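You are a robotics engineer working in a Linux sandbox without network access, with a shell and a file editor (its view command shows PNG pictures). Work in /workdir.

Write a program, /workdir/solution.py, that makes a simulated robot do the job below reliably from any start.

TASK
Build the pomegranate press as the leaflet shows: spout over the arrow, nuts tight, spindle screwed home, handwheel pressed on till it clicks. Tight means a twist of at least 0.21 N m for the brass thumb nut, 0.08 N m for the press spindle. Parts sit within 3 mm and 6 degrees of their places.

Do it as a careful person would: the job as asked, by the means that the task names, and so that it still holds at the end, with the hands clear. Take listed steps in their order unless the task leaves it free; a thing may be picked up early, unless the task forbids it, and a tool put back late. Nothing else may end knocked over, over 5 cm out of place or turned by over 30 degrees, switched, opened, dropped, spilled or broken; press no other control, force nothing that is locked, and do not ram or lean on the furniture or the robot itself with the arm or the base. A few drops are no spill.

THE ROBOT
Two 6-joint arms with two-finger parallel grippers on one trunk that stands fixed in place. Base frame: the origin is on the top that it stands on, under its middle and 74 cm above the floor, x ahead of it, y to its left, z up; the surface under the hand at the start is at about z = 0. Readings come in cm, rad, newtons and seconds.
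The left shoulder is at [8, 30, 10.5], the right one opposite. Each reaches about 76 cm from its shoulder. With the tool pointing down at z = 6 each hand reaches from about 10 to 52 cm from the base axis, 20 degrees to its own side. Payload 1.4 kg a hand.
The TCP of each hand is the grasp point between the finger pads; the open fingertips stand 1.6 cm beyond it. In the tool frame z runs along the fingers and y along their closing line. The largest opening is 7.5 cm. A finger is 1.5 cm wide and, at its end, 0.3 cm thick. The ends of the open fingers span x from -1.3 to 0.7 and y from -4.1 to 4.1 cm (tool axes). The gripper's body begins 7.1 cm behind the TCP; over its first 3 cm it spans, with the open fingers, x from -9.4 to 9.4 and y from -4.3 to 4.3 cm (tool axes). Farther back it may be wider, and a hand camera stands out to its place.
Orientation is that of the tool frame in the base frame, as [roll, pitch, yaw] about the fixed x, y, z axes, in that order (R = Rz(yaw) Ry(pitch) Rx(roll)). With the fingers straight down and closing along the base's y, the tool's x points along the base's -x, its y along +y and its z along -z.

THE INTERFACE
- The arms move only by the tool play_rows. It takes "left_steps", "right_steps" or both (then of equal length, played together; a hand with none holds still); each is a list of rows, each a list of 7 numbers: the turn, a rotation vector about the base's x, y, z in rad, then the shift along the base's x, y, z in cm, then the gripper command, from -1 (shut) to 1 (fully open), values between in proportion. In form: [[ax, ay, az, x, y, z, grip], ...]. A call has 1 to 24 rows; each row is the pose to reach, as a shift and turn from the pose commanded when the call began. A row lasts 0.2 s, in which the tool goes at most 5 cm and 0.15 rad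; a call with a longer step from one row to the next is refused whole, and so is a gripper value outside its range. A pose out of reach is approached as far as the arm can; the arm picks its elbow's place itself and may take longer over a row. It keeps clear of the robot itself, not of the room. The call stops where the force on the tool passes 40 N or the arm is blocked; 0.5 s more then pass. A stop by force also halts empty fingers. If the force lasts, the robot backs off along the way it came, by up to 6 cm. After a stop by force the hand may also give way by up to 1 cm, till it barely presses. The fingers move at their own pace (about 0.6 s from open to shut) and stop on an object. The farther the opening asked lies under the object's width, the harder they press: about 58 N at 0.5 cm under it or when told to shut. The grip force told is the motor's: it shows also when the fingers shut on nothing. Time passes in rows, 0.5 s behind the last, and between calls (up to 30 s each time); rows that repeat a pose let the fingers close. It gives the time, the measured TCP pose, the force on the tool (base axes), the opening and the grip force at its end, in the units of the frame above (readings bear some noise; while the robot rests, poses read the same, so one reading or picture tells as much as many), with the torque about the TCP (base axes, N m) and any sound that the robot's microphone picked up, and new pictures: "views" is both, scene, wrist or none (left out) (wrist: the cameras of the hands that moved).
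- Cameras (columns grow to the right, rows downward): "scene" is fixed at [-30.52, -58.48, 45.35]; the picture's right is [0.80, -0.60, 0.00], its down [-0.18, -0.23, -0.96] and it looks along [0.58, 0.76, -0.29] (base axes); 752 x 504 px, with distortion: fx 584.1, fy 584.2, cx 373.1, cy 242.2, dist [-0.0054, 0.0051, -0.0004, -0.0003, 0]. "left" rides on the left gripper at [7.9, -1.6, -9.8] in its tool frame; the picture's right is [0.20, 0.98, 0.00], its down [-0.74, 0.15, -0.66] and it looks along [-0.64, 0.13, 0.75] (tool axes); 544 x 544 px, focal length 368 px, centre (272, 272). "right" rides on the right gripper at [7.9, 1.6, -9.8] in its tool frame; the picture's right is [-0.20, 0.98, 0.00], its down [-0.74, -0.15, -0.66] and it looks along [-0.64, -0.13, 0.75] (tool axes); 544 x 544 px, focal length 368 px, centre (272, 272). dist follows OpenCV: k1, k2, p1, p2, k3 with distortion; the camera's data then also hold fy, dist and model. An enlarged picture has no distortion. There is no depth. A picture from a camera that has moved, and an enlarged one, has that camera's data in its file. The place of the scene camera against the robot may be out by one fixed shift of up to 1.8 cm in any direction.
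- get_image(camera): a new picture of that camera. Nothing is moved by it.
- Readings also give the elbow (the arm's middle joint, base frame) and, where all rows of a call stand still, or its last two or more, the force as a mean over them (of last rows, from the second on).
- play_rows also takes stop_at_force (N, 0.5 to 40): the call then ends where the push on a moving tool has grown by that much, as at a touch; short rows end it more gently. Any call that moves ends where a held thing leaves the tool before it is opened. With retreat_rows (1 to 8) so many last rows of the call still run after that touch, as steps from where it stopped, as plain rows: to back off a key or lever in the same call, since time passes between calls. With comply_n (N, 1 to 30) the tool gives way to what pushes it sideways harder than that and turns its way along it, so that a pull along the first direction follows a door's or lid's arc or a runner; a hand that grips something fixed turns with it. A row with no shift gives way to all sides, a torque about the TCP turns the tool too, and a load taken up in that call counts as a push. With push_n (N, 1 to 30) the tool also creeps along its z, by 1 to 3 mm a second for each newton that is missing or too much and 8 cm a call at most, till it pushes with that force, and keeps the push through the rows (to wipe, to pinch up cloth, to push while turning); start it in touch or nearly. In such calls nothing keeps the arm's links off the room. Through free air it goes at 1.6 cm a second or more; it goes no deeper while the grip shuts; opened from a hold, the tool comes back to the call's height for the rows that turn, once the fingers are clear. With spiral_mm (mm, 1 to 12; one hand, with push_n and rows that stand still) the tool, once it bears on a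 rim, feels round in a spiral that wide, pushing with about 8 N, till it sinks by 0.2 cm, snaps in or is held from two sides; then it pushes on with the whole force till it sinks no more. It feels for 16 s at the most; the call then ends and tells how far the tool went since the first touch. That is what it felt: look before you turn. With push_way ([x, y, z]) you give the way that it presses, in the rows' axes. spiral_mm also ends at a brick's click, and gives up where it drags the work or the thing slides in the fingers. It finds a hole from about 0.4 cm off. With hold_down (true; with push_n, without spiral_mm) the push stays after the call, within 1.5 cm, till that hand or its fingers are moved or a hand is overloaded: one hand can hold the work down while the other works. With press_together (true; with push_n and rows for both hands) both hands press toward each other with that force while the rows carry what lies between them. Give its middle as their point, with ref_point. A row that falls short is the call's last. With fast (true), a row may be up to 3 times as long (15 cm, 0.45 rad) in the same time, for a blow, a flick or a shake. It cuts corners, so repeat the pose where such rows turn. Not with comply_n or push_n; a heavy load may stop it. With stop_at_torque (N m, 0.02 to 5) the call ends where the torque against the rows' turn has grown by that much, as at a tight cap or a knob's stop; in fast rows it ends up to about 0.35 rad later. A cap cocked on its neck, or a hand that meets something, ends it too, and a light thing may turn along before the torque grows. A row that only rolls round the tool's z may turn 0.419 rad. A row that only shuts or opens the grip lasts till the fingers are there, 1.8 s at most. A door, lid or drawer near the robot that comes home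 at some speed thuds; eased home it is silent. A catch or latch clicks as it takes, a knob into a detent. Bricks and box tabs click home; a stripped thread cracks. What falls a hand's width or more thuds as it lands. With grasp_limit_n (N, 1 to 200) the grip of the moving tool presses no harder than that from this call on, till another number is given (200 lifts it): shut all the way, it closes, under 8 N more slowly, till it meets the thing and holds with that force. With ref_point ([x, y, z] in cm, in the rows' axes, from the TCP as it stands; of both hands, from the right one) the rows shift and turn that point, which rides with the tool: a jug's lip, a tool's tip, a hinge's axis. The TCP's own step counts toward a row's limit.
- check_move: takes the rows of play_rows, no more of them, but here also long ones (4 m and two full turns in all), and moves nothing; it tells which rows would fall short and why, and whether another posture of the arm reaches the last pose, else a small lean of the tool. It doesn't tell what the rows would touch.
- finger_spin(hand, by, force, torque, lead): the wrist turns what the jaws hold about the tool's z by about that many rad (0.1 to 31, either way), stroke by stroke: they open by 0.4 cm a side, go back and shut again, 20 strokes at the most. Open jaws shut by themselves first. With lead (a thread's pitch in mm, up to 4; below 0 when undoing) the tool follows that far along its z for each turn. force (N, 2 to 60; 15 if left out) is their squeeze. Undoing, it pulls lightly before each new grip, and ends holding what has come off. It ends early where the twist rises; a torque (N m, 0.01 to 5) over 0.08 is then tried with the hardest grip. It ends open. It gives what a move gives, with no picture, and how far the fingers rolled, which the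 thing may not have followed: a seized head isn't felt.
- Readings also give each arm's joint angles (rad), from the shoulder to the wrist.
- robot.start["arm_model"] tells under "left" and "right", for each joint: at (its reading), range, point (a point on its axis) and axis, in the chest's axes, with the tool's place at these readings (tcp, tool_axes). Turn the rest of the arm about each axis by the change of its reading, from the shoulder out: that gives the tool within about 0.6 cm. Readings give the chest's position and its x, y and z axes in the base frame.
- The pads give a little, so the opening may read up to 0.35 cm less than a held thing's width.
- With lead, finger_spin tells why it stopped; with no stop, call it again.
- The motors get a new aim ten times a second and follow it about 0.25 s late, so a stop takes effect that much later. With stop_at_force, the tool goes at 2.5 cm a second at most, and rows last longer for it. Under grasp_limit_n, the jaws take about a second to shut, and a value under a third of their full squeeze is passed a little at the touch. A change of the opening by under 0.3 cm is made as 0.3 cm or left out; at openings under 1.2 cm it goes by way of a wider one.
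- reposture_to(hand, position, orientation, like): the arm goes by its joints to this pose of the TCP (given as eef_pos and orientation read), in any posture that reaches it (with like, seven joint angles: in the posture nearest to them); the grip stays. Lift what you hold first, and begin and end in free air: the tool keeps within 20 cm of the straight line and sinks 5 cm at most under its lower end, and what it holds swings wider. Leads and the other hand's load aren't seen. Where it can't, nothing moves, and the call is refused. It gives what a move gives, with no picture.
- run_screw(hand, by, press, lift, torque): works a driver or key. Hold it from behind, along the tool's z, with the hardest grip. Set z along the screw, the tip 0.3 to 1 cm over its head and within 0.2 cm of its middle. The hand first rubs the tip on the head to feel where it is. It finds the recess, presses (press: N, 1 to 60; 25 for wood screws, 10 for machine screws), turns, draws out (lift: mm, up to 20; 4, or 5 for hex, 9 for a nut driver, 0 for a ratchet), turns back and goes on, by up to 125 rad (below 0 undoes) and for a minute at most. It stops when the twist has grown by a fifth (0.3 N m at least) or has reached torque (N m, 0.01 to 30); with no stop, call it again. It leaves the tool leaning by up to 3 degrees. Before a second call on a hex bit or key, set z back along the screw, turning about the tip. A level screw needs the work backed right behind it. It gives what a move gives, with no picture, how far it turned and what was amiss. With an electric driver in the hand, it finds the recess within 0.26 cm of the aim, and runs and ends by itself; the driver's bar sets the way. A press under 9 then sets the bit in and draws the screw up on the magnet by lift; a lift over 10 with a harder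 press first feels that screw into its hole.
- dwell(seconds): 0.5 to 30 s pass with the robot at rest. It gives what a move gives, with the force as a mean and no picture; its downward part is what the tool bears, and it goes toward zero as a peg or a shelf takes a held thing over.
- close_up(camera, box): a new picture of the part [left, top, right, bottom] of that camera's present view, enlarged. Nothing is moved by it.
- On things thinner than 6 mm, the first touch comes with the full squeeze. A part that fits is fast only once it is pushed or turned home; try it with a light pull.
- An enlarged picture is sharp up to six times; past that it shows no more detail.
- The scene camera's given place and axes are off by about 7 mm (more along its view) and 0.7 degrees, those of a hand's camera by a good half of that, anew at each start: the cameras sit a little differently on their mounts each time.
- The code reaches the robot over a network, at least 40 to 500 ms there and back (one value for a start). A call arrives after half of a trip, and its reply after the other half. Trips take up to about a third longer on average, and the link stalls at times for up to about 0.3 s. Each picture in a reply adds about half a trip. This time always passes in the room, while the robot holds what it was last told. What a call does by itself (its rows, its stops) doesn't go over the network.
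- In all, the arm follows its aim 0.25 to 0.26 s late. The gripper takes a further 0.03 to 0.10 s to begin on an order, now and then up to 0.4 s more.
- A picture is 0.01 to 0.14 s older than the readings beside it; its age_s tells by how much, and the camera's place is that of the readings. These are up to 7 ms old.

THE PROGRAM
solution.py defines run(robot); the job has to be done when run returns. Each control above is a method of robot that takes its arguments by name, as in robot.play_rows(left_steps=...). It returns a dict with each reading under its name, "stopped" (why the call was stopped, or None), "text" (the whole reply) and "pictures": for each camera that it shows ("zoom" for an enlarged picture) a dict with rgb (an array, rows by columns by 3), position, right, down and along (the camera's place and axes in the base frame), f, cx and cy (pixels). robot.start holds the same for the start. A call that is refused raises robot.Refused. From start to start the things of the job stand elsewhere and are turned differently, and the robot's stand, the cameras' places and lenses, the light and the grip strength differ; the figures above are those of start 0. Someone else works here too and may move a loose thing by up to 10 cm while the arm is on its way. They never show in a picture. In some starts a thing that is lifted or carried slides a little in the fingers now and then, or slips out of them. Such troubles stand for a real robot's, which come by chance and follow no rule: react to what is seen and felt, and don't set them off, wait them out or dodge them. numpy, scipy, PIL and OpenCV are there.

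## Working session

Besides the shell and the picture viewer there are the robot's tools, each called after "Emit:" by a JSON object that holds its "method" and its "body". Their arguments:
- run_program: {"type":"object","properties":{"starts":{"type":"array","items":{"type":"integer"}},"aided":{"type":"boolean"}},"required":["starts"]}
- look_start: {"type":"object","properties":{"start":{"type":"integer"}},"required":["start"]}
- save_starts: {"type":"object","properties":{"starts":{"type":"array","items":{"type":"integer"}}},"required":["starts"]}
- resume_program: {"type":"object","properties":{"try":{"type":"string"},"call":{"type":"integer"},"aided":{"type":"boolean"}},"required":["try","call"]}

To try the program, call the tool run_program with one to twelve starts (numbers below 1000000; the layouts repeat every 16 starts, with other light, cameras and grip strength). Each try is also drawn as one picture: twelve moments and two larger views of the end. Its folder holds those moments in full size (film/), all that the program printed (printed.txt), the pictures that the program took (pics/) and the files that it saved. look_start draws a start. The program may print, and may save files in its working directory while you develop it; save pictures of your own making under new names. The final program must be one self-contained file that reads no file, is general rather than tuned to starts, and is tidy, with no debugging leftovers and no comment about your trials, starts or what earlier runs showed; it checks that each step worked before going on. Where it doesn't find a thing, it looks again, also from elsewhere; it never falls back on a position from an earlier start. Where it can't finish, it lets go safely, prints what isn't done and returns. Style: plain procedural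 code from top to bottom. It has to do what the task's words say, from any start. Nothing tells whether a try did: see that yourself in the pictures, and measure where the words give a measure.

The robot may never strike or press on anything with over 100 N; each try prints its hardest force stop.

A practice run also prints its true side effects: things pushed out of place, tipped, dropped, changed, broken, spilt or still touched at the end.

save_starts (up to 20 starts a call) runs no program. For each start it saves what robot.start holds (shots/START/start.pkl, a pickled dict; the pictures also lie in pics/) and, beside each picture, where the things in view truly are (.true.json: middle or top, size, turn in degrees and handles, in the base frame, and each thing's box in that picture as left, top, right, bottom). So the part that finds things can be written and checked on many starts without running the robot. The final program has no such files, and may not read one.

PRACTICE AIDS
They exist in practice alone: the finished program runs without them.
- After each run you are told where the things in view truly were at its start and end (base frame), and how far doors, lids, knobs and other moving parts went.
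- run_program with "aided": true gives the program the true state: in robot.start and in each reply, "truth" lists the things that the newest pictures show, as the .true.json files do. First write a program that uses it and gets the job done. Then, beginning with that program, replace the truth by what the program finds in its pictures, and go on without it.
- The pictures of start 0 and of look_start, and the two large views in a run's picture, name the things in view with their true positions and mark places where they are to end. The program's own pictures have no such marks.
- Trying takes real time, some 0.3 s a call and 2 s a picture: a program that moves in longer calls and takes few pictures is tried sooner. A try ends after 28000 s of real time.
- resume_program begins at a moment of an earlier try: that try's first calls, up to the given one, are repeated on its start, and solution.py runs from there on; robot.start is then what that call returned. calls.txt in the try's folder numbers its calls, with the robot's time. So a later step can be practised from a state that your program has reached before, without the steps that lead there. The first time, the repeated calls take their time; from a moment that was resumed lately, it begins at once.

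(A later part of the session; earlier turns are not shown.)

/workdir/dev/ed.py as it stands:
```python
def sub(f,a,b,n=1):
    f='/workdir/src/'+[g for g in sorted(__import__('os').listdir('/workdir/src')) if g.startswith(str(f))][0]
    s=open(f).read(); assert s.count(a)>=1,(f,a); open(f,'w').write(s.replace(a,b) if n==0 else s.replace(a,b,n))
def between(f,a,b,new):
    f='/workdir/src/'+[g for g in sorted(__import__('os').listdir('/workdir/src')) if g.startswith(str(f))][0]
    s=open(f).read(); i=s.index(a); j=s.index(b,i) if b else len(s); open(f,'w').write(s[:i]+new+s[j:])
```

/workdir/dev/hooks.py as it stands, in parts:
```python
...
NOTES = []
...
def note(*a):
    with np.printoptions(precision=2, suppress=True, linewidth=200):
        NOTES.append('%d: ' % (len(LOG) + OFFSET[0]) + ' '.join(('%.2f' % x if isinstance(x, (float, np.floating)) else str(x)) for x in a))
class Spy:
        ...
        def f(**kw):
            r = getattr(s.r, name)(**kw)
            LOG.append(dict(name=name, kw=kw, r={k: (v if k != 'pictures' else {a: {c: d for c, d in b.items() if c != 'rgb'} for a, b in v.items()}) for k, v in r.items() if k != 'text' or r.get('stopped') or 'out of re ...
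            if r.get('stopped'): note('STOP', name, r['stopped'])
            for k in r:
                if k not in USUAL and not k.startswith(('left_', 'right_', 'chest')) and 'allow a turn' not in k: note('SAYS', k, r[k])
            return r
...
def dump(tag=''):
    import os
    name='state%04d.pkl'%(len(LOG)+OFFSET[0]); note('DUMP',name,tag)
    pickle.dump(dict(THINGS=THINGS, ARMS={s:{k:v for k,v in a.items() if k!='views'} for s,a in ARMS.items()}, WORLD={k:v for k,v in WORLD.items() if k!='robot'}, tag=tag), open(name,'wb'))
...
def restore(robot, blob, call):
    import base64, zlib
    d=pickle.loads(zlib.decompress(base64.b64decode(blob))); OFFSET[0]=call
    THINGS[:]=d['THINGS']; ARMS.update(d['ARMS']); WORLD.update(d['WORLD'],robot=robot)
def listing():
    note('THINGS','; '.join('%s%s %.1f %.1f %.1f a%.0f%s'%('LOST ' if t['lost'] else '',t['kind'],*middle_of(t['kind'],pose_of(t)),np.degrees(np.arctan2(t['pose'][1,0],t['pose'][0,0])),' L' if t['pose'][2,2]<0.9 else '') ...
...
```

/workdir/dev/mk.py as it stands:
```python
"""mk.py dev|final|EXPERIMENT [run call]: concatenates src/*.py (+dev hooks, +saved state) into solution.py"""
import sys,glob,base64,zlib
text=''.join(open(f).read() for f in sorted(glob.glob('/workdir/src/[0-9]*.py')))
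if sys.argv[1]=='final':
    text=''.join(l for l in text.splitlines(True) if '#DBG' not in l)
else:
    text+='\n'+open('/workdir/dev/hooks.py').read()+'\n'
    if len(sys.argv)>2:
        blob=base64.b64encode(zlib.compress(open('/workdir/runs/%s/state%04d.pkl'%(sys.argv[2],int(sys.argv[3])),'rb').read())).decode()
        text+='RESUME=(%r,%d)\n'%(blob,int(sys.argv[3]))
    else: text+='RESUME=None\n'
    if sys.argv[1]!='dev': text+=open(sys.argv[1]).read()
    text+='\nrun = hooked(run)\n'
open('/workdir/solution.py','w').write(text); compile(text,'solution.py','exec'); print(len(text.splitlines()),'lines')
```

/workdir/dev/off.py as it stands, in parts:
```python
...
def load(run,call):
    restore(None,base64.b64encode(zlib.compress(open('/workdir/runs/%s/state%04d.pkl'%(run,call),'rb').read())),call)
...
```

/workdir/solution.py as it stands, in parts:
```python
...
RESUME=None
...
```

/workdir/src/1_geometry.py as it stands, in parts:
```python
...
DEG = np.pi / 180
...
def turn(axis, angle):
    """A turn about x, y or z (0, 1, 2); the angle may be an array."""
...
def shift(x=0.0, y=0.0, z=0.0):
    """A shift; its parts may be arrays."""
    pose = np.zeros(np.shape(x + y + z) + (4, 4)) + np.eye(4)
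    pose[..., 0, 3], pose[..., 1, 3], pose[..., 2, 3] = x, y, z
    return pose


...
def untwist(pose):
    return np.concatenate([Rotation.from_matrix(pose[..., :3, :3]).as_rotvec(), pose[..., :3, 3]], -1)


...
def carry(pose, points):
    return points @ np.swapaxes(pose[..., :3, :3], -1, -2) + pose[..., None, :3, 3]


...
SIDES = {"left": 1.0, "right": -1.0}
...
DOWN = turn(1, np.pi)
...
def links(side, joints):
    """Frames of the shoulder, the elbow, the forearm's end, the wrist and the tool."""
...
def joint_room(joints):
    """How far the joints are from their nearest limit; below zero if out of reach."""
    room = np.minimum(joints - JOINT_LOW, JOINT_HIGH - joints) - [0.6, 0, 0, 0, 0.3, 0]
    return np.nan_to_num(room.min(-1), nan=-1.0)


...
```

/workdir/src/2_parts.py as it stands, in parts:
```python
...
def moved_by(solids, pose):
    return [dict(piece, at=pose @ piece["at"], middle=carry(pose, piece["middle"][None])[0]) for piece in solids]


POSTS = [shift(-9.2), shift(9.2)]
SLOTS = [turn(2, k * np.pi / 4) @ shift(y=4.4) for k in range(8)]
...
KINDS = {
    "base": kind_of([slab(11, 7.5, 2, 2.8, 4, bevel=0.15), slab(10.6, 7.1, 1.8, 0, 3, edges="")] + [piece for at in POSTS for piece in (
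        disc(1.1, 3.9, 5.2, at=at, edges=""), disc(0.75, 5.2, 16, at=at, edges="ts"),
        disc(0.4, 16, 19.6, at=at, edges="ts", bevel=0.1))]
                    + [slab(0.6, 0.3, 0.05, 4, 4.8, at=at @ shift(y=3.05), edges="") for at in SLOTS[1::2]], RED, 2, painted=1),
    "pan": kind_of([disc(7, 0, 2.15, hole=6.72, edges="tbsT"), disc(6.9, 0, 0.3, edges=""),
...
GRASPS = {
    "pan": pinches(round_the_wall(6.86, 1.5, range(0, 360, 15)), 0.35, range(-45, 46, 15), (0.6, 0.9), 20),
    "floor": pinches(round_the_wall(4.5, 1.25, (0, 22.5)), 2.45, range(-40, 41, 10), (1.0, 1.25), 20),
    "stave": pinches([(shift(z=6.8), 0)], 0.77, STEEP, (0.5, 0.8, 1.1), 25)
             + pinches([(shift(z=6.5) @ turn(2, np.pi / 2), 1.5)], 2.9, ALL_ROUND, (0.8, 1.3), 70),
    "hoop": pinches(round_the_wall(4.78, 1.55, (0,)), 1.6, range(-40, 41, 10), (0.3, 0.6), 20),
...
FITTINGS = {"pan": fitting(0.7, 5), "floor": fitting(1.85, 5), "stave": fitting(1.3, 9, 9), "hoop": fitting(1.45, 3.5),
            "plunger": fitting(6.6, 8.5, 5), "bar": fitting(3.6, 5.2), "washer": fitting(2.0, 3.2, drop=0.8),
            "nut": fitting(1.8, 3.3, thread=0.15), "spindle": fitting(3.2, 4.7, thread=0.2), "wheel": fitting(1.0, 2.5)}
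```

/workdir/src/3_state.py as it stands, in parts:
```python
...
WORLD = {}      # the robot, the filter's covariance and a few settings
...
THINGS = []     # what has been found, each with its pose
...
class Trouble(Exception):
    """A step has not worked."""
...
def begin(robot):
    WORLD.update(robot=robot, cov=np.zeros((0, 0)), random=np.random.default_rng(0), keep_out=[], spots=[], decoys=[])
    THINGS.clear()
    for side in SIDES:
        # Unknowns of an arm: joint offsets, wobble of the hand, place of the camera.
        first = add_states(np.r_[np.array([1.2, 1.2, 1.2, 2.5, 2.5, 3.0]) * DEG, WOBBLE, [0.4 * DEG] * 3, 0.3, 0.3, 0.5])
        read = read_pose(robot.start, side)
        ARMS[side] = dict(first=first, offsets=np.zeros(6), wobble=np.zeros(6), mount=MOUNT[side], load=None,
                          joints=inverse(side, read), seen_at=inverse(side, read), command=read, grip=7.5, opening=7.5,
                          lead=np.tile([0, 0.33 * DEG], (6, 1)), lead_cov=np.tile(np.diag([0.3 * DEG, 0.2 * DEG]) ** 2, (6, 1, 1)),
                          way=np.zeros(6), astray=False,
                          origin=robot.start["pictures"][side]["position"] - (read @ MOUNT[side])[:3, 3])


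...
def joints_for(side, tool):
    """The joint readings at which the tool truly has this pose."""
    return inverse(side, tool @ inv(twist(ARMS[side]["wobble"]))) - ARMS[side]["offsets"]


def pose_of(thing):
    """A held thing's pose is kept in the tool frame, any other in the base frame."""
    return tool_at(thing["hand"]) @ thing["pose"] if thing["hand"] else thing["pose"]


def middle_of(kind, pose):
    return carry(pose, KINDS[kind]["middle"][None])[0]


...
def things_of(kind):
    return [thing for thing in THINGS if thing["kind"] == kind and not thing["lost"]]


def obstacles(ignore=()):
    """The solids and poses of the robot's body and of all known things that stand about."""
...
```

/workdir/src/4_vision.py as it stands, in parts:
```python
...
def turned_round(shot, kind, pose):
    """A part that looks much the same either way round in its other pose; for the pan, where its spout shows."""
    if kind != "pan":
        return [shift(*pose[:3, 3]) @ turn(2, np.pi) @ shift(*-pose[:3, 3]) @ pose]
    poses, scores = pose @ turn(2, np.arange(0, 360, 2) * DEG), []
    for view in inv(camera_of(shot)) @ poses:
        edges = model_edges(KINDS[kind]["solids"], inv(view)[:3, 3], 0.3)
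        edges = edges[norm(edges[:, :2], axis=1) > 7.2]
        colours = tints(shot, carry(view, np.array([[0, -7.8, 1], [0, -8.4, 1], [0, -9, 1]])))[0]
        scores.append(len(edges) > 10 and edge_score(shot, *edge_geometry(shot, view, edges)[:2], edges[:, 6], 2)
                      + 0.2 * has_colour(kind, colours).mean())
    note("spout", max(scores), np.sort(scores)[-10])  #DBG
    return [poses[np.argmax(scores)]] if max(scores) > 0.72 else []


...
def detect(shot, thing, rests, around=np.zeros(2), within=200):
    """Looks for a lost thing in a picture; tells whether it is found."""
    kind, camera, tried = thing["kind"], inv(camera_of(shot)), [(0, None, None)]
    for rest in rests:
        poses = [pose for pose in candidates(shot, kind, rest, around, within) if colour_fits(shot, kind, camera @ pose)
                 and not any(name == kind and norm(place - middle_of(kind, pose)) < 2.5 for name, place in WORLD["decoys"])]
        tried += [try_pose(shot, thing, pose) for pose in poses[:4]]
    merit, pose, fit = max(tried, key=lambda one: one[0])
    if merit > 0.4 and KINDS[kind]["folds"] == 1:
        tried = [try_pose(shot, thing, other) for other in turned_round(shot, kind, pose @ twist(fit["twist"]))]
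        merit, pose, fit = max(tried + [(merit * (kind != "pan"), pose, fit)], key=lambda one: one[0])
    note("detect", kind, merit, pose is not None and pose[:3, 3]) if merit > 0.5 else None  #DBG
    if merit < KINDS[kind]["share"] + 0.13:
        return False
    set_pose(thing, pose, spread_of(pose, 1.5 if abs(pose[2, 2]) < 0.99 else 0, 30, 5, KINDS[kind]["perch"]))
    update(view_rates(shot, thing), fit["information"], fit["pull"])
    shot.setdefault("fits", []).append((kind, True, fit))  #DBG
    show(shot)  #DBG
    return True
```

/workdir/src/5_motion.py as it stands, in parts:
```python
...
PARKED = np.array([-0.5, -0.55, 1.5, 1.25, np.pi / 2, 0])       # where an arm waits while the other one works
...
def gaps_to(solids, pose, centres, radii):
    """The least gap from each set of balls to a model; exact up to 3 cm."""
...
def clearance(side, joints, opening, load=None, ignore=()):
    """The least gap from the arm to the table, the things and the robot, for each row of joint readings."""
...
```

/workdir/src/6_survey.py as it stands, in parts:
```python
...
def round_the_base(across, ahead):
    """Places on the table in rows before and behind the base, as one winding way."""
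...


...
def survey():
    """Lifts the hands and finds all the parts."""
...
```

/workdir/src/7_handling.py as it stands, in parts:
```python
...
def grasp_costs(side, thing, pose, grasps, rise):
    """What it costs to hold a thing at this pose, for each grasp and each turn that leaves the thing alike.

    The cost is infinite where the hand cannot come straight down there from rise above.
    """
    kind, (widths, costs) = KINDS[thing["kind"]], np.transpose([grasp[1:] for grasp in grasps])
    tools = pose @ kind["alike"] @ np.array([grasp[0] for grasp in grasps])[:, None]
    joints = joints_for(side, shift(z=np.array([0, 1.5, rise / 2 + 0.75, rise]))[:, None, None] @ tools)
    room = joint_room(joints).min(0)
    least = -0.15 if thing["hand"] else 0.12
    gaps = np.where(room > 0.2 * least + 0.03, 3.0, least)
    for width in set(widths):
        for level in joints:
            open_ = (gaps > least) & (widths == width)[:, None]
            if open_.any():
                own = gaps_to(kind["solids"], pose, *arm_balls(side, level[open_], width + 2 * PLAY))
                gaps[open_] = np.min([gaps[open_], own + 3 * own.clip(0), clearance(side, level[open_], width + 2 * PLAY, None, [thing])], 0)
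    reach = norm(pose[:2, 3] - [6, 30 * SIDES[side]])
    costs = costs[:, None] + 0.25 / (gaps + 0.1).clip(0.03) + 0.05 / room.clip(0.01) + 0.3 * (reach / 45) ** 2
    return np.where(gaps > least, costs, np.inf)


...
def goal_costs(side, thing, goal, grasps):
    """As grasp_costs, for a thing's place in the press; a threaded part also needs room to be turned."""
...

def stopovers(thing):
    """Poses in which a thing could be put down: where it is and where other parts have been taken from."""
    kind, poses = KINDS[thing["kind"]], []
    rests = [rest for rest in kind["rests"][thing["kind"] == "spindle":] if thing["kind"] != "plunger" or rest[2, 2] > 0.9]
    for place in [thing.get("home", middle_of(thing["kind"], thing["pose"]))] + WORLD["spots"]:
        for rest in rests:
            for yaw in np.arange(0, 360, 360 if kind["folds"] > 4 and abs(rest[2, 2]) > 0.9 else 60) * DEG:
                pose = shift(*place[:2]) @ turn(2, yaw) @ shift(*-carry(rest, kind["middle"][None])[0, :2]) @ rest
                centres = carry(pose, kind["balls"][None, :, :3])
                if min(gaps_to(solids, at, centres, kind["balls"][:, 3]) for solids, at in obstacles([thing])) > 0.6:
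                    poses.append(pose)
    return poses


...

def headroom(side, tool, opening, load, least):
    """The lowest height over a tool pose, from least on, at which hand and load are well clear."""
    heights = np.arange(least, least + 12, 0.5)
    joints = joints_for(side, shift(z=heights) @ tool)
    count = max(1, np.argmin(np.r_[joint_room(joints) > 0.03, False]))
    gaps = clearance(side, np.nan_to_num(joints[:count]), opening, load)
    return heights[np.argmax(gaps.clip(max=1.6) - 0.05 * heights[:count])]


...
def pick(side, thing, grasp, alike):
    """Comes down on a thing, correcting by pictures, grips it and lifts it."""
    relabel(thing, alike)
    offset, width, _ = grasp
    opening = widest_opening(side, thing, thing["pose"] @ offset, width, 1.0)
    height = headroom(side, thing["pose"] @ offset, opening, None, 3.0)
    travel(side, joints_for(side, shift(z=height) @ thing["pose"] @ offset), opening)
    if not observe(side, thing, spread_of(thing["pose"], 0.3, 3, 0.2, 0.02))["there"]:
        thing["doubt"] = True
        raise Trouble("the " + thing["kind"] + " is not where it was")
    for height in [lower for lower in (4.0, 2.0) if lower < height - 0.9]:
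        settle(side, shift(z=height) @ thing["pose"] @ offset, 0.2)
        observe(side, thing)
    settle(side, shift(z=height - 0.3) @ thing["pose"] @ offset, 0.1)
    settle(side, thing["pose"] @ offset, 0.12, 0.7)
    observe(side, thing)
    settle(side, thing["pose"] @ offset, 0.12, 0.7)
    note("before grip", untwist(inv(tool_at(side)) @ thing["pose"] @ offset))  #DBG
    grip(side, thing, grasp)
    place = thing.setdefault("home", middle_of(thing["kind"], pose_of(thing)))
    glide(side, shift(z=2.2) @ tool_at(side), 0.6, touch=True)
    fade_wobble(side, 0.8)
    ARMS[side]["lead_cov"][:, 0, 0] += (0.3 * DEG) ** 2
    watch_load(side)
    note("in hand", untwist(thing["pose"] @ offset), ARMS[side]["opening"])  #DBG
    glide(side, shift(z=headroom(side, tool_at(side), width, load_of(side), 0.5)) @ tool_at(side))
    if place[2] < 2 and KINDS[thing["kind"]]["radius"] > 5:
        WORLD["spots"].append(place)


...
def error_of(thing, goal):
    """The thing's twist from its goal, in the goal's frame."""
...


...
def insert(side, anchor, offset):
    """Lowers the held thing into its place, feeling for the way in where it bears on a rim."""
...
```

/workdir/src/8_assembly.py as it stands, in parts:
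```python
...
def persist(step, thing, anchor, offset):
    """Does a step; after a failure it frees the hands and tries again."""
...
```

View /workdir/tmp/m.jpg

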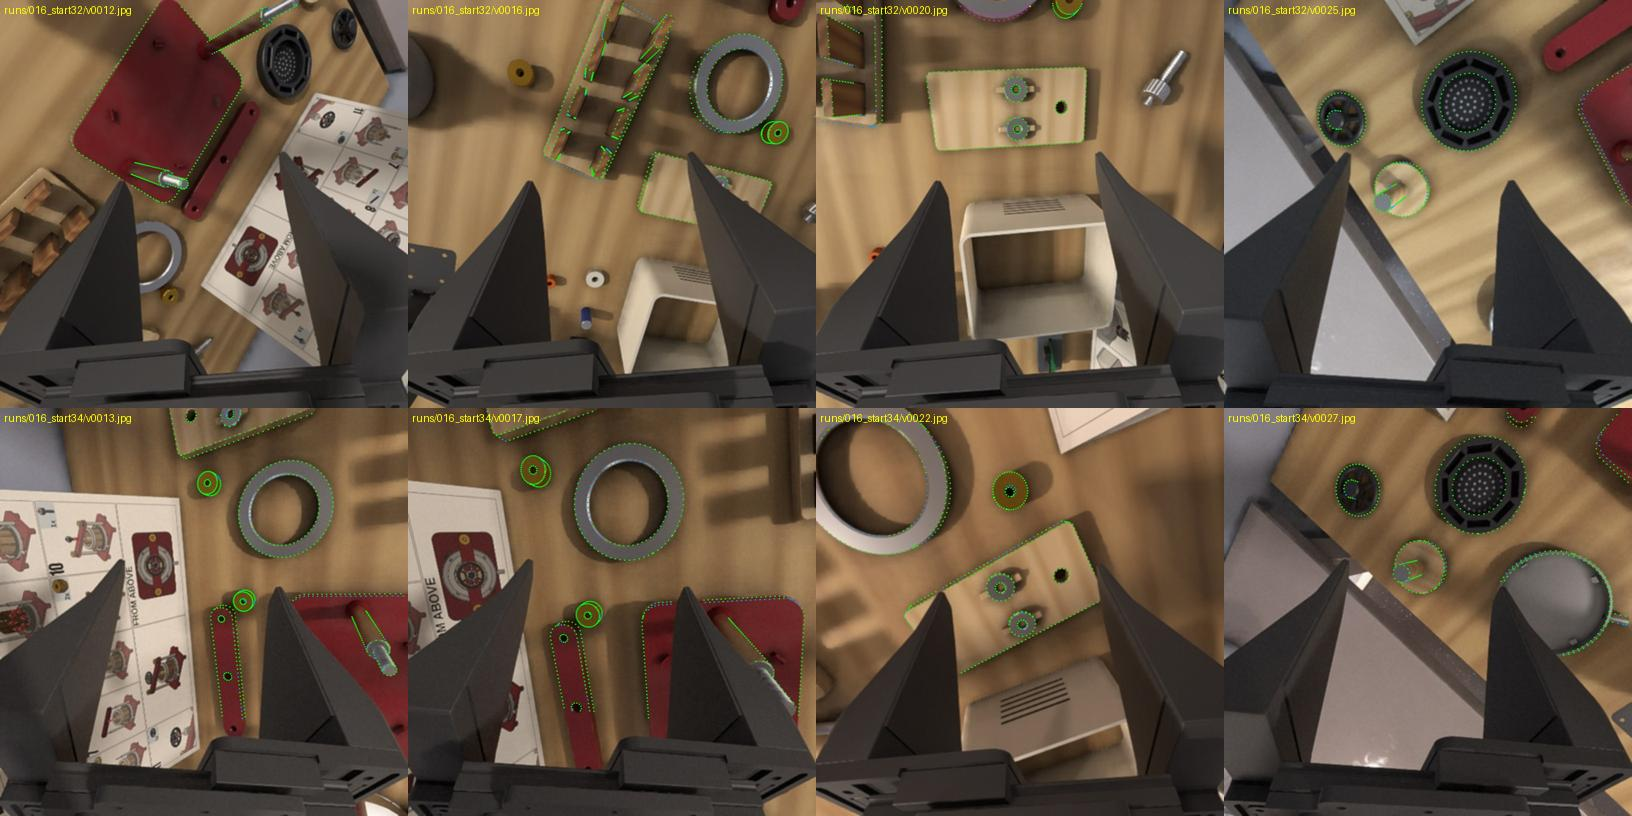

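```bash
cd /workdir && python - <<'E'
exec(open('/workdir/dev/ed.py').read())
between(7,'def stopovers(thing):','def headroom(','''def free_spots(thing):
    """Roomy spots of the table among the kit's parts: near the thing, before each arm and between the arms."""
    spots = np.array(round_the_base(range(-32, 35, 2), range(-16, 19, 2))) + [0, 0, 1]
    size = np.array([KINDS[thing["kind"]]["radius"] + 2])
    room = np.min([gaps_to(solids, at, spots[:, None], size) for solids, at in obstacles([thing])], 0)
    room += np.min([norm(spots[:, :2] - [6, 30 * sign], axis=1) - 22 for sign in SIDES.values()], 0).clip(max=0)
    wishes = (pose_of(thing)[:2, 3], (34, 30), (34, 0), (34, -30))
    return spots[np.unique([np.argmax(room - 0.2 * norm(spots[:, :2] - wish, axis=1)) for wish in wishes])]


def stopovers(thing):
    """Poses in which a thing could be put down."""
    kind, poses = KINDS[thing["kind"]], []
    rests = [rest for rest in kind["rests"][thing["kind"] == "spindle":] if thing["kind"] != "plunger" or rest[2, 2] > 0.9]
    for place in free_spots(thing):
        for rest in rests:
            yaws = 1 if kind["folds"] > 4 and abs(rest[2, 2]) > 0.9 else 8 // min(kind["folds"], 2) * (1 + (kind["folds"] > 4))
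            for yaw in np.arange(yaws) * 45 * DEG:
                pose = shift(*place[:2]) @ turn(2, yaw) @ shift(*-carry(rest, kind["middle"][None])[0, :2]) @ rest
                centres = carry(pose, kind["balls"][None, :, :3])
                if min(gaps_to(solids, at, centres, kind["balls"][:, 3]) for solids, at in obstacles([thing])) > 0.6:
                    poses.append(pose)
    return poses


def taking_costs(thing):
    return np.array([grasp_costs(side, thing, thing["pose"], GRASPS[thing["kind"]], FITTINGS[thing["kind"]]["lift"])
                     for side in SIDES])


def giving_costs(thing, goal):
    return np.array([goal_costs(side, thing, goal, GRASPS[thing["kind"]]).min(1) for side in SIDES])


def plan(thing, goal):
    """Chooses the hand, the grasp and the thing's turn for it, and a stopover if one grasp won't do.

    Without a goal the thing is only to be put aside.
    """
    grasps, rise, taking = GRASPS[thing["kind"]], FITTINGS[thing["kind"]]["lift"], taking_costs(thing)
    if not np.isfinite(taking).any():
        raise Trouble("the hand cannot get at the " + thing["kind"])
    options = [(np.full(taking.shape, np.inf), None)]
    if goal is not None:
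        giving = giving_costs(thing, goal)
        options = [(taking + giving[..., None], None)]
    if goal is None or options[0][0].min() > taking.min() + giving.min() + 3:
        for stop in stopovers(thing):
            there = np.array([grasp_costs(side, thing, stop, grasps, rise).min(1) for side in SIDES])
            options.append((taking + there[..., None] + (0 if goal is None else (there + giving).min()), stop))
    costs, stop = min(options, key=lambda option: option[0].min())
    if not np.isfinite(costs).any():
        raise Trouble("no grasp takes the " + thing["kind"] + " to its place")
    side, grasp, alike = np.unravel_index(np.argmin(costs), costs.shape)
    note("plan", thing["kind"], side, costs.min(), taking.min(), "grasp", untwist(grasps[grasp][0] @ DOWN), stop is not None and stop[:3, 3])  #DBG
    return list(SIDES)[side], grasps[grasp], KINDS[thing["kind"]]["alike"][alike], stop


def handiest(kind, goal):
    """Of the loose things of a kind, the one that is easiest to bring to the goal."""
    things = [thing for thing in THINGS if thing["kind"] == kind and not thing["placed"]]
    giving = giving_costs(things[0], goal)[..., None]
    takings = [taking_costs(thing) if not thing["lost"] else np.inf * giving for thing in things]
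    return things[np.argmin([min((taking + giving).min(), taking.min() + 50) for taking in takings])]


def filling_order(kind, anchor, places):
    """Sorts places so that the hand gets at each: the one that is easiest among all the others comes last."""
    thing, places, order = things_of(kind)[0], list(places), []
    while places:
        costs = []
        for place in places:
            WORLD["keep_out"] = [piece for other in places if other is not place
                                 for piece in moved_by(KINDS[kind]["solids"], anchor["pose"] @ other)]
            costs.append(giving_costs(thing, anchor["pose"] @ place).min())
        note("order", np.array(costs))  #DBG
        order.insert(0, places.pop(np.argmin(costs)))
    return order


''')
sub(7,'''    place = thing.setdefault("home", middle_of(thing["kind"], pose_of(thing)))
''','')
sub(7,'''    if place[2] < 2 and KINDS[thing["kind"]]["radius"] > 5:
        WORLD["spots"].append(place)
''','')
sub(3,'keep_out=[], spots=[], decoys=[]','keep_out=[], decoys=[]')
sub(4,'''    """A part that looks much the same either way round in its other pose; for the pan, where its spout shows."""
    if kind != "pan":
        return [shift(*pose[:3, 3]) @ turn(2, np.pi) @ shift(*-pose[:3, 3]) @ pose]
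''','''    """Other turns in which a part would look much the same; for the pan, the one in which its spout shows."""
    if kind != "pan":
        angles = np.array([-15, 0, 15] if kind == "floor" else [180]) * DEG
        return shift(*pose[:3, 3]) @ turn(2, angles) @ shift(*-pose[:3, 3]) @ pose
''')
sub(4,'''if merit > 0.4 and KINDS[kind]["folds"] == 1:''','''if merit > 0.4 and KINDS[kind]["folds"] in (1, 8):''')
E
cat > tmp/s4.py <<'E'
exec(open('/workdir/dev/off.py').read())
for run,call in (('016_start32',117),('016_start34',121)):
    load(run,call); NOTES[:]=[]
    floor=things_of('floor')[0]; t0=time.time()
    order=filling_order('stave',floor,[s@shift(z=.5) for s in SLOTS]); print('order',time.time()-t0)
    for place in order:
        t0=time.time(); goal=floor['pose']@place; s=handiest('stave',goal); note(goal[:3,3],s['pose'][:3,3])
        try: plan(s,goal)
        except Trouble as e: note(e)
        s['pose']=goal; s['placed']=True; note('t',time.time()-t0)
    print('\n'.join(NOTES))
E
python tmp/s4.py
```

```text
order 1.3942599296569824
117: order [1.23 1.13 1.11  inf 1.11 0.83 1.2   inf]
117: order [1.23 1.13 1.11  inf 1.1  1.2   inf]
117: order [1.23 1.13 1.11  inf 1.2   inf]
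117: order [1.23 1.07 1.98 1.2   inf]
117: order [1.07 1.98 1.2   inf]
117: order [1.98 1.2   inf]
117: order [1.98 1.97]
117: order [1.98]
117: [25.33 28.89  4.96] [23.03 11.12  0.53]
117: plan stave 0 4.02 0.68 grasp [ 0.41 -0.41  1.53 -0.   -0.5   7.14] False
117: t 0.78
117: [34.12 28.39  4.96] [27.76 10.27  0.53]
117: plan stave 0 4.02 0.99 grasp [ 0.41 -0.41  1.53 -0.   -0.5   7.14] False
117: t 0.72
117: [32.66 25.36  4.97] [22.24  6.69  0.53]
117: plan stave 0 1.87 0.67 grasp [ 0.   -0.35  0.   -0.36  0.    7.2 ] False
117: t 0.71
117: [33.01 31.57  4.95] [21.45  2.26  0.53]
117: plan stave 0 1.90 0.68 grasp [ 0.   -0.52  0.   -0.42  0.    7.13] False
117: t 0.62
117: [29.98 33.03  4.95] [20.66 -2.17  0.53]
117: plan stave 0 1.89 0.66 grasp [ 0.   -0.35  0.   -0.36  0.    7.2 ] False
117: t 0.54
117: [26.8  31.93  4.96] [26.18  1.41  0.53]
117: plan stave 0 1.99 0.74 grasp [ 0.   -0.52  0.   -0.42  0.    7.13] False
117: t 0.46
117: [26.44 25.71  4.97] [25.39 -3.02  0.53]
117: plan stave 0 1.89 0.69 grasp [ 0.   -0.35  0.   -0.36  0.    7.2 ] False
117: t 0.37
117: [29.48 24.25  4.97] [26.97  5.84  0.53]
117: plan stave 0 2.77 0.79 grasp [ 0.   -0.17  0.   -0.28  0.    7.26] [16.05 10.2   0.  ]
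117: t 1.91
order 2.323719024658203
121: order [1.22 1.6  0.95 1.1  1.3  1.19 0.92 1.23]
121: order [1.22 1.6  0.95 1.1  1.3  1.07 1.07]
121: order [1.22 1.31 1.1  1.3  1.07 1.07]
121: order [1.22 1.31 1.1  1.14 1.07]
121: order [1.17 1.31 1.1  1.14]
121: order [1.17 1.31 1.09]
121: order [1.17 1.31]
121: order [1.29]
121: [34.85  7.64  5.04] [ 16.17 -12.89   0.51]
121: plan stave 0 2.35 0.60 grasp [ 0.   -0.52  0.   -0.42  0.    7.13] False
121: t 0.74
121: [33.45  4.58  5.04] [ 20.99 -12.6    0.51]
121: plan stave 1 1.96 0.61 grasp [ 0.   -0.52  0.   -0.42  0.    7.13] False
121: t 0.53
121: [27.45 11.02  5.08] [ 16.5  -17.41   0.51]
121: plan stave 1 1.94 0.70 grasp [ 0.   -0.52  0.   -0.42  0.    7.13] False
121: t 0.46
121: [30.61 12.19  5.06] [ 21.29 -17.09   0.51]
121: plan stave 0 2.17 0.67 grasp [ 0.   -0.52  0.   -0.42  0.    7.13] False
121: t 0.40
121: [30.29  3.4   5.05] [ 21.58 -21.58   0.51]
121: plan stave 1 2.88 0.90 grasp [ 0.   -0.52  0.   -0.42  0.    7.13] False
121: t 0.34
121: [26.05  7.96  5.08] [ 16.79 -21.9    0.51]
121: plan stave 1 3.72 1.32 grasp [ 0.   -0.35  0.   -0.36  0.    7.2 ] [ 29.94 -26.45   0.  ]
121: t 1.79
121: [33.67 10.79  5.05] [ 21.87 -26.07   0.51]
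121: plan stave 1 5.91 2.16 grasp [ 0.14 -0.14  1.57 -0.   -0.25  7.27] [14.34 -0.21  0.  ]
121: t 1.58
121: [27.23  4.8   5.07] [ 17.08 -26.39   0.51]
121: the hand cannot get at the stave
121: t 0.06
```

```bash
cd /workdir && cat > tmp/s5.py <<'E'
exec(open('/workdir/dev/off.py').read())
load('016_start34',121)
st=things_of('stave'); s=st[1]
for o in st:
    if o is not s: o['lost']=True
G=GRASPS['stave']
for side in SIDES:
  for rise in (9,6,3.5):
    c=grasp_costs(side,s,s['pose'],G,rise); print(side,rise,np.isfinite(c).sum(),c.min())
side='right'
tools=s['pose']@KINDS['stave']['alike']@np.array([g[0] for g in G])[:,None]
for z in (0,9):
  J=joints_for(side,shift(z=z)@tools); room=joint_room(J); print(z,(room>0.05).sum())
  for i,k in np.argwhere(room>0.0)[:40:2]: print(untwist(G[i][0]@DOWN)[:3].round(2),G[i][1],k,J[i,k],room[i,k].round(2),clearance(side,J[i,k],G[i][1]+.56,None,[s]))
print([f[:3,3] for f in links('right',PARKED)])
E
python tmp/s5.py
```

```text
left 9 0 inf
left 6 0 inf
left 3.5 0 inf
right 9 0 inf
right 6 2 1.109674168736935
right 3.5 37 0.5701369069878884
0 71
[0.  0.7 0. ] 0.77 0 [ 1.08  0.03  2.33  1.36  1.92 -0.47] 0.18 [2.29]
[0.  0.7 0. ] 0.77 0 [ 1.09  0.04  2.32  1.37  1.92 -0.46] 0.17 [2.26]
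[0.  0.7 0. ] 0.77 0 [ 1.1   0.04  2.31  1.38  1.91 -0.46] 0.16 [2.24]
[0.   0.52 0.  ] 0.77 0 [ 1.02 -0.13  2.36  1.32  1.87 -0.58] 0.22 [3.]
[0.   0.52 0.  ] 0.77 0 [ 1.03 -0.13  2.35  1.33  1.86 -0.57] 0.2 [3.]
[0.   0.52 0.  ] 0.77 0 [ 1.04 -0.12  2.34  1.34  1.86 -0.56] 0.19 [3.]
[0.   0.35 0.  ] 0.77 0 [ 0.94 -0.29  2.39  1.29  1.79 -0.7 ] 0.25 [3.]
[0.   0.35 0.  ] 0.77 0 [ 0.95 -0.29  2.37  1.3   1.79 -0.69] 0.24 [3.]
[0.   0.35 0.  ] 0.77 0 [ 0.95 -0.29  2.36  1.31  1.79 -0.68] 0.23 [3.]
[0.   0.17 0.  ] 0.77 0 [ 0.82 -0.44  2.41  1.26  1.69 -0.84] 0.27 [3.]
[0.   0.17 0.  ] 0.77 0 [ 0.83 -0.44  2.4   1.27  1.69 -0.83] 0.26 [3.]
[0.   0.17 0.  ] 0.77 0 [ 0.84 -0.44  2.38  1.28  1.69 -0.82] 0.25 [3.]
[ 0. -0.  0.] 0.77 0 [ 0.66 -0.56  2.43  1.25  1.57 -1.01] 0.29 [3.]
[ 0. -0.  0.] 0.77 0 [ 0.67 -0.56  2.42  1.26  1.57 -1.  ] 0.28 [3.]
[ 0. -0.  0.] 0.77 0 [ 0.67 -0.56  2.41  1.27  1.57 -1.  ] 0.26 [3.]
[ 0.   -0.17  0.  ] 0.77 0 [ 0.45 -0.65  2.45  1.26  1.41 -1.22] 0.28 [3.]
[ 0.   -0.17  0.  ] 0.77 0 [ 0.45 -0.65  2.43  1.27  1.41 -1.22] 0.27 [3.]
[ 0.   -0.17  0.  ] 0.77 0 [ 0.45 -0.65  2.42  1.28  1.41 -1.21] 0.26 [3.]
[ 0.   -0.35  0.  ] 0.77 0 [ 0.19 -0.67  2.46  1.29  1.23 -1.48] 0.24 [3.]
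[ 0.   -0.35  0.  ] 0.77 0 [ 0.19 -0.67  2.44  1.31  1.23 -1.48] 0.23 [3.]
9 8
[-1.93  1.93  0.52] 2.9 2 [ 0.51 -1.    2.45  1.18  1.76  0.36] 0.36 [-0.58]
[ 0.   -0.    1.57] 2.9 1 [ 0.27 -0.43  2.    1.54  1.56  0.17] 0.0 [3.]
[ 0.14 -0.14  1.57] 2.9 1 [ 0.31 -0.57  2.03  1.48  1.59  0.21] 0.06 [3.]
[ 0.27 -0.27  1.55] 2.9 1 [ 0.38 -0.73  2.1   1.4   1.65  0.27] 0.13 [3.]
[ 0.41 -0.41  1.53] 2.9 1 [ 0.52 -0.89  2.17  1.34  1.76  0.37] 0.19 [3.]
[array([  7.76, -30.96,  10.5 ]), array([ -4.35, -24.34,  33.01]), array([ 10.07, -32.22,  52.14]), array([ 15.32, -35.09,  47.78]), array([ 24.85, -40.3 ,  34.44])]
```

```bash
cd /workdir && python - <<'E'
exec(open('/workdir/dev/ed.py').read())
sub(7,'''    return np.where(gaps > least, costs, np.inf)
''','''    costs = np.where(gaps > least, costs, np.inf)
    if thing["kind"] == "stave" and rise > 3.5:         # if need be, it passes low between its neighbours
        costs = np.minimum(costs, grasp_costs(side, thing, pose, grasps, 3.5) + 4)
    return costs
''')
sub(7,'''    gaps = clearance(side, np.nan_to_num(joints[:count]), opening, load)
    return heights[np.argmax(gaps.clip(max=1.6) - 0.05 * heights[:count])]''','''    gaps = clearance(side, np.nan_to_num(joints[:count]), opening, load)
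    count = np.argmin(np.r_[gaps > min(gaps[0], 0.3) - 0.15, False])
    return heights[np.argmax(gaps[:count].clip(max=1.6) - 0.05 * heights[:count])]''')
sub(7,'''        order.insert(0, places.pop(np.argmin(costs)))
''','''        order.insert(0, places.pop(np.argmin(costs)))
    WORLD["keep_out"] = []
''')
E
cat > dev/e7.py <<'E'
def run(robot):
    if RESUME: restore(robot, *RESUME)
    else:
        begin(robot)
        try: survey()
        finally: listing(); dump('survey')
    base, pan, floor, hoop, plunger, bar = (things_of(k)[0] for k in ('base', 'pan', 'floor', 'hoop', 'plunger', 'bar'))
    persist(set_in, pan, base, shift(z=4))
    persist(set_in, floor, pan, shift(z=0.3))
    def vacant(kind, anchor, places): return [p for p in places if not any(t['placed'] and norm(error_of(t, anchor['pose'] @ p)[3:]) < 1 for t in things_of(kind))]
    for slot in vacant('stave', floor, filling_order('stave', floor, [s @ shift(z=0.45) for s in SLOTS])):
        persist(set_in, handiest('stave', floor['pose'] @ slot), floor, slot)
    persist(set_in, hoop, floor, shift(z=6.5))
    persist(set_in, plunger, floor, shift(z=1.75))
    persist(set_in, bar, base, shift(z=16))
    for post in vacant('washer', base, [p @ shift(z=17.57) for p in POSTS]): persist(set_in, handiest('washer', base['pose'] @ post), base, post)
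E
python tmp/s4.py | grep -E "plan|cannot|no grasp"; python dev/mk.py dev/e7.py
```

```text
117: plan stave 0 4.02 0.68 grasp [ 0.41 -0.41  1.53 -0.   -0.5   7.14] False
117: plan stave 0 4.02 0.99 grasp [ 0.41 -0.41  1.53 -0.   -0.5   7.14] False
117: plan stave 0 1.87 0.67 grasp [ 0.   -0.35  0.   -0.36  0.    7.2 ] False
117: plan stave 0 1.90 0.68 grasp [ 0.   -0.52  0.   -0.42  0.    7.13] False
117: plan stave 0 1.89 0.66 grasp [ 0.   -0.35  0.   -0.36  0.    7.2 ] False
117: plan stave 0 1.99 0.74 grasp [ 0.   -0.52  0.   -0.42  0.    7.13] False
117: plan stave 0 1.89 0.69 grasp [ 0.   -0.35  0.   -0.36  0.    7.2 ] False
117: plan stave 0 2.77 0.79 grasp [ 0.   -0.17  0.   -0.28  0.    7.26] [16.05 10.2   0.  ]
121: plan stave 0 2.35 0.60 grasp [ 0.   -0.52  0.   -0.42  0.    7.13] False
121: plan stave 1 1.96 0.61 grasp [ 0.   -0.52  0.   -0.42  0.    7.13] False
121: plan stave 1 1.94 0.70 grasp [ 0.   -0.52  0.   -0.42  0.    7.13] False
121: plan stave 0 2.17 0.67 grasp [ 0.   -0.52  0.   -0.42  0.    7.13] False
121: plan stave 1 2.88 0.90 grasp [ 0.   -0.52  0.   -0.42  0.    7.13] False
121: plan stave 1 3.72 1.32 grasp [ 0.   -0.35  0.   -0.36  0.    7.2 ] [ 29.94 -26.45   0.  ]
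121: plan stave 1 5.91 2.16 grasp [ 0.14 -0.14  1.57 -0.   -0.25  7.27] [14.34 -0.21  0.  ]
121: plan stave 1 6.78 4.57 grasp [ 0.   -0.17  0.   -0.28  0.    7.26] [14.34 -0.21  0.  ]
1776 lines
```

Emit:
{"method": "run_program", "body": {"starts": [32,34], "aided": true}}

```text
start 32: the program ran to its end; ended at 852 s after 493 calls; force stops 0; side effects: none; picture: runs/017_start32/film.png
truly, at the start (base frame, cm): juice pan middle [11.7, 54.2, 1.1], turned -34.0 degrees; basket floor middle [43.6, 48.6, 0.9], turned -101.0 degrees; oak stave middle [23.0, 10.9, 4.3], turned -101.0 degrees; oak stave middle [22.2, 6.4, 4.3], turned -101.0 degrees; oak stave middle [21.3, 2.0, 4.3], turned -101.0 degrees; oak stave middle [20.4, -2.4, 4.3], turned -101.0 degrees; oak stave middle [27.7, 9.9, 4.3], turned -101.0 degrees; oak stave middle [26.9, 5.5, 4.3], turned -101.0 degrees; oak stave middle [26.0, 1.1, 4.3], turned -101.0 degrees; oak stave middle [25.1, -3.3, 4.3], turned -101.0 degrees; basket hoop middle [39.8, 9.2, 0.9], turned -86.0 degrees; pressing plunger middle [38.9, 62.1, 4.2], turned -79.0 degrees; crossbar middle [42.6, 28.2, 0.8], turned -90.0 degrees; washer middle [41.1, -3.0, 2.7], turned -90.0 degrees; washer middle [41.1, -7.0, 2.7], turned -90.0 degrees; brass thumb nut middle [14.5, 3.8, 1.0], turned -57.0 degrees
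truly, at the end (base frame, cm): juice pan middle [28.7, 28.0, 5.1], turned -91.0 degrees; basket floor middle [29.8, 28.0, 5.3], turned -90.0 degrees; oak stave middle [25.4, 28.0, 8.6], turned -90.0 degrees; oak stave middle [32.9, 24.8, 8.6], turned 45.0 degrees; oak stave middle [26.7, 31.1, 8.6], turned 45.0 degrees; oak stave middle [32.9, 31.0, 8.6], turned -45.0 degrees; oak stave middle [34.2, 27.9, 8.6], turned -90.0 degrees; oak stave middle [29.8, 32.4, 8.6], turned 0.0 degrees; oak stave middle [29.8, 23.6, 8.5], turned 0.0 degrees; basket hoop middle [29.8, 27.9, 11.8], turned -86.0 degrees; pressing plunger middle [29.9, 28.0, 10.4], turned -123.0 degrees; crossbar middle [42.6, 28.2, 0.8], turned -90.0 degrees; washer middle [41.1, -3.0, 2.7], turned -90.0 degrees; washer middle [41.1, -7.0, 2.7], turned -90.0 degrees; brass thumb nut middle [14.5, 3.8, 1.0], turned -57.0 degrees; brass thumb nut middle [46.9, 5.2, 1.0], turned 150.0 degrees
493 no grasp takes the bar to its place
493 no grasp takes the bar to its place
, grasp, alike, stop = plan(thing, anchor["pose"] @ offset)
                               ~~~~^^^^^^^^^^^^^^^^^^^^^^^^^^^^^^^^
  File "solution.py", line 1371, in plan
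    raise Trouble("no grasp takes the " + thing["kind"] + " to its place")
<run_path>.Trouble: no grasp takes the bar to its place

calls 493 cpu 201

start 34: the program ran to its end; ended at 1267 s after 744 calls; force stops 0; side effects: pr washer1 is still touched; picture: runs/017_start34/film.png
truly, at the start (base frame, cm): juice pan middle [26.1, 33.3, 1.1], turned -59.0 degrees; basket floor middle [44.3, 29.0, 0.9], turned -93.0 degrees; oak stave middle [16.1, -12.5, 4.3], turned -86.0 degrees; oak stave middle [16.5, -17.0, 4.3], turned -86.0 degrees; oak stave middle [16.8, -21.5, 4.3], turned -86.0 degrees; oak stave middle [17.2, -26.0, 4.3], turned -86.0 degrees; oak stave middle [20.9, -12.2, 4.3], turned -86.0 degrees; oak stave middle [21.3, -16.6, 4.3], turned -86.0 degrees; oak stave middle [21.6, -21.1, 4.3], turned -86.0 degrees; oak stave middle [22.0, -25.6, 4.3], turned -86.0 degrees; basket hoop middle [38.3, -12.9, 0.9], turned -93.0 degrees; pressing plunger middle [43.8, 42.3, 4.2], turned -161.0 degrees; crossbar middle [46.6, 10.3, 0.8], turned 93.0 degrees; washer middle [44.0, -24.1, 2.7], turned -83.0 degrees; washer middle [44.5, -28.1, 2.7], turned -83.0 degrees; brass thumb nut middle [47.7, -17.4, 1.0], turned -179.0 degrees
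truly, at the end (base frame, cm): juice pan middle [28.8, 8.1, 5.1], turned -90.0 degrees; basket floor middle [30.0, 8.2, 5.3], turned -135.0 degrees; oak stave middle [34.4, 8.2, 8.6], turned -89.0 degrees; oak stave middle [26.8, 11.3, 8.5], turned -135.0 degrees; oak stave middle [25.5, 8.2, 8.5], turned -90.0 degrees; oak stave middle [26.9, 5.1, 8.5], turned -45.0 degrees; oak stave middle [33.1, 5.1, 8.6], turned -135.0 degrees; oak stave middle [33.0, 11.3, 8.6], turned -44.0 degrees; basket hoop middle [29.9, 8.1, 11.8], turned -64.0 degrees; pressing plunger middle [30.0, 8.2, 10.4], turned 139.0 degrees; crossbar middle [29.9, 8.0, 16.8], turned 90.0 degrees; washer middle [30.1, 17.6, 21.8], turned -7.0 degrees; washer middle [44.5, -28.1, 2.7], turned -83.0 degrees; brass thumb nut middle [47.7, -17.4, 1.0], turned -179.0 degrees; brass thumb nut middle [43.6, -1.6, 1.0], turned 67.0 degrees; press spindle middle [21.8, -32.2, 1.2], turned 121.0 degrees
291 the stave does not go into its place
622 the plunger does not sit in its place
743 the washer does not go into its place
744 there is no room to put the washer down
^^^^^^^^^^^^^^^
  File "solution.py", line 1686, in persist
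    get_rid_of_load(side)
    ~~~~~~~~~~~~~~~^^^^^^
  File "solution.py", line 1625, in get_rid_of_load
    raise Trouble("there is no room to put the " + thing["kind"] + " down")
<run_path>.Trouble: there is no room to put the washer down

calls 744 cpu 139
```

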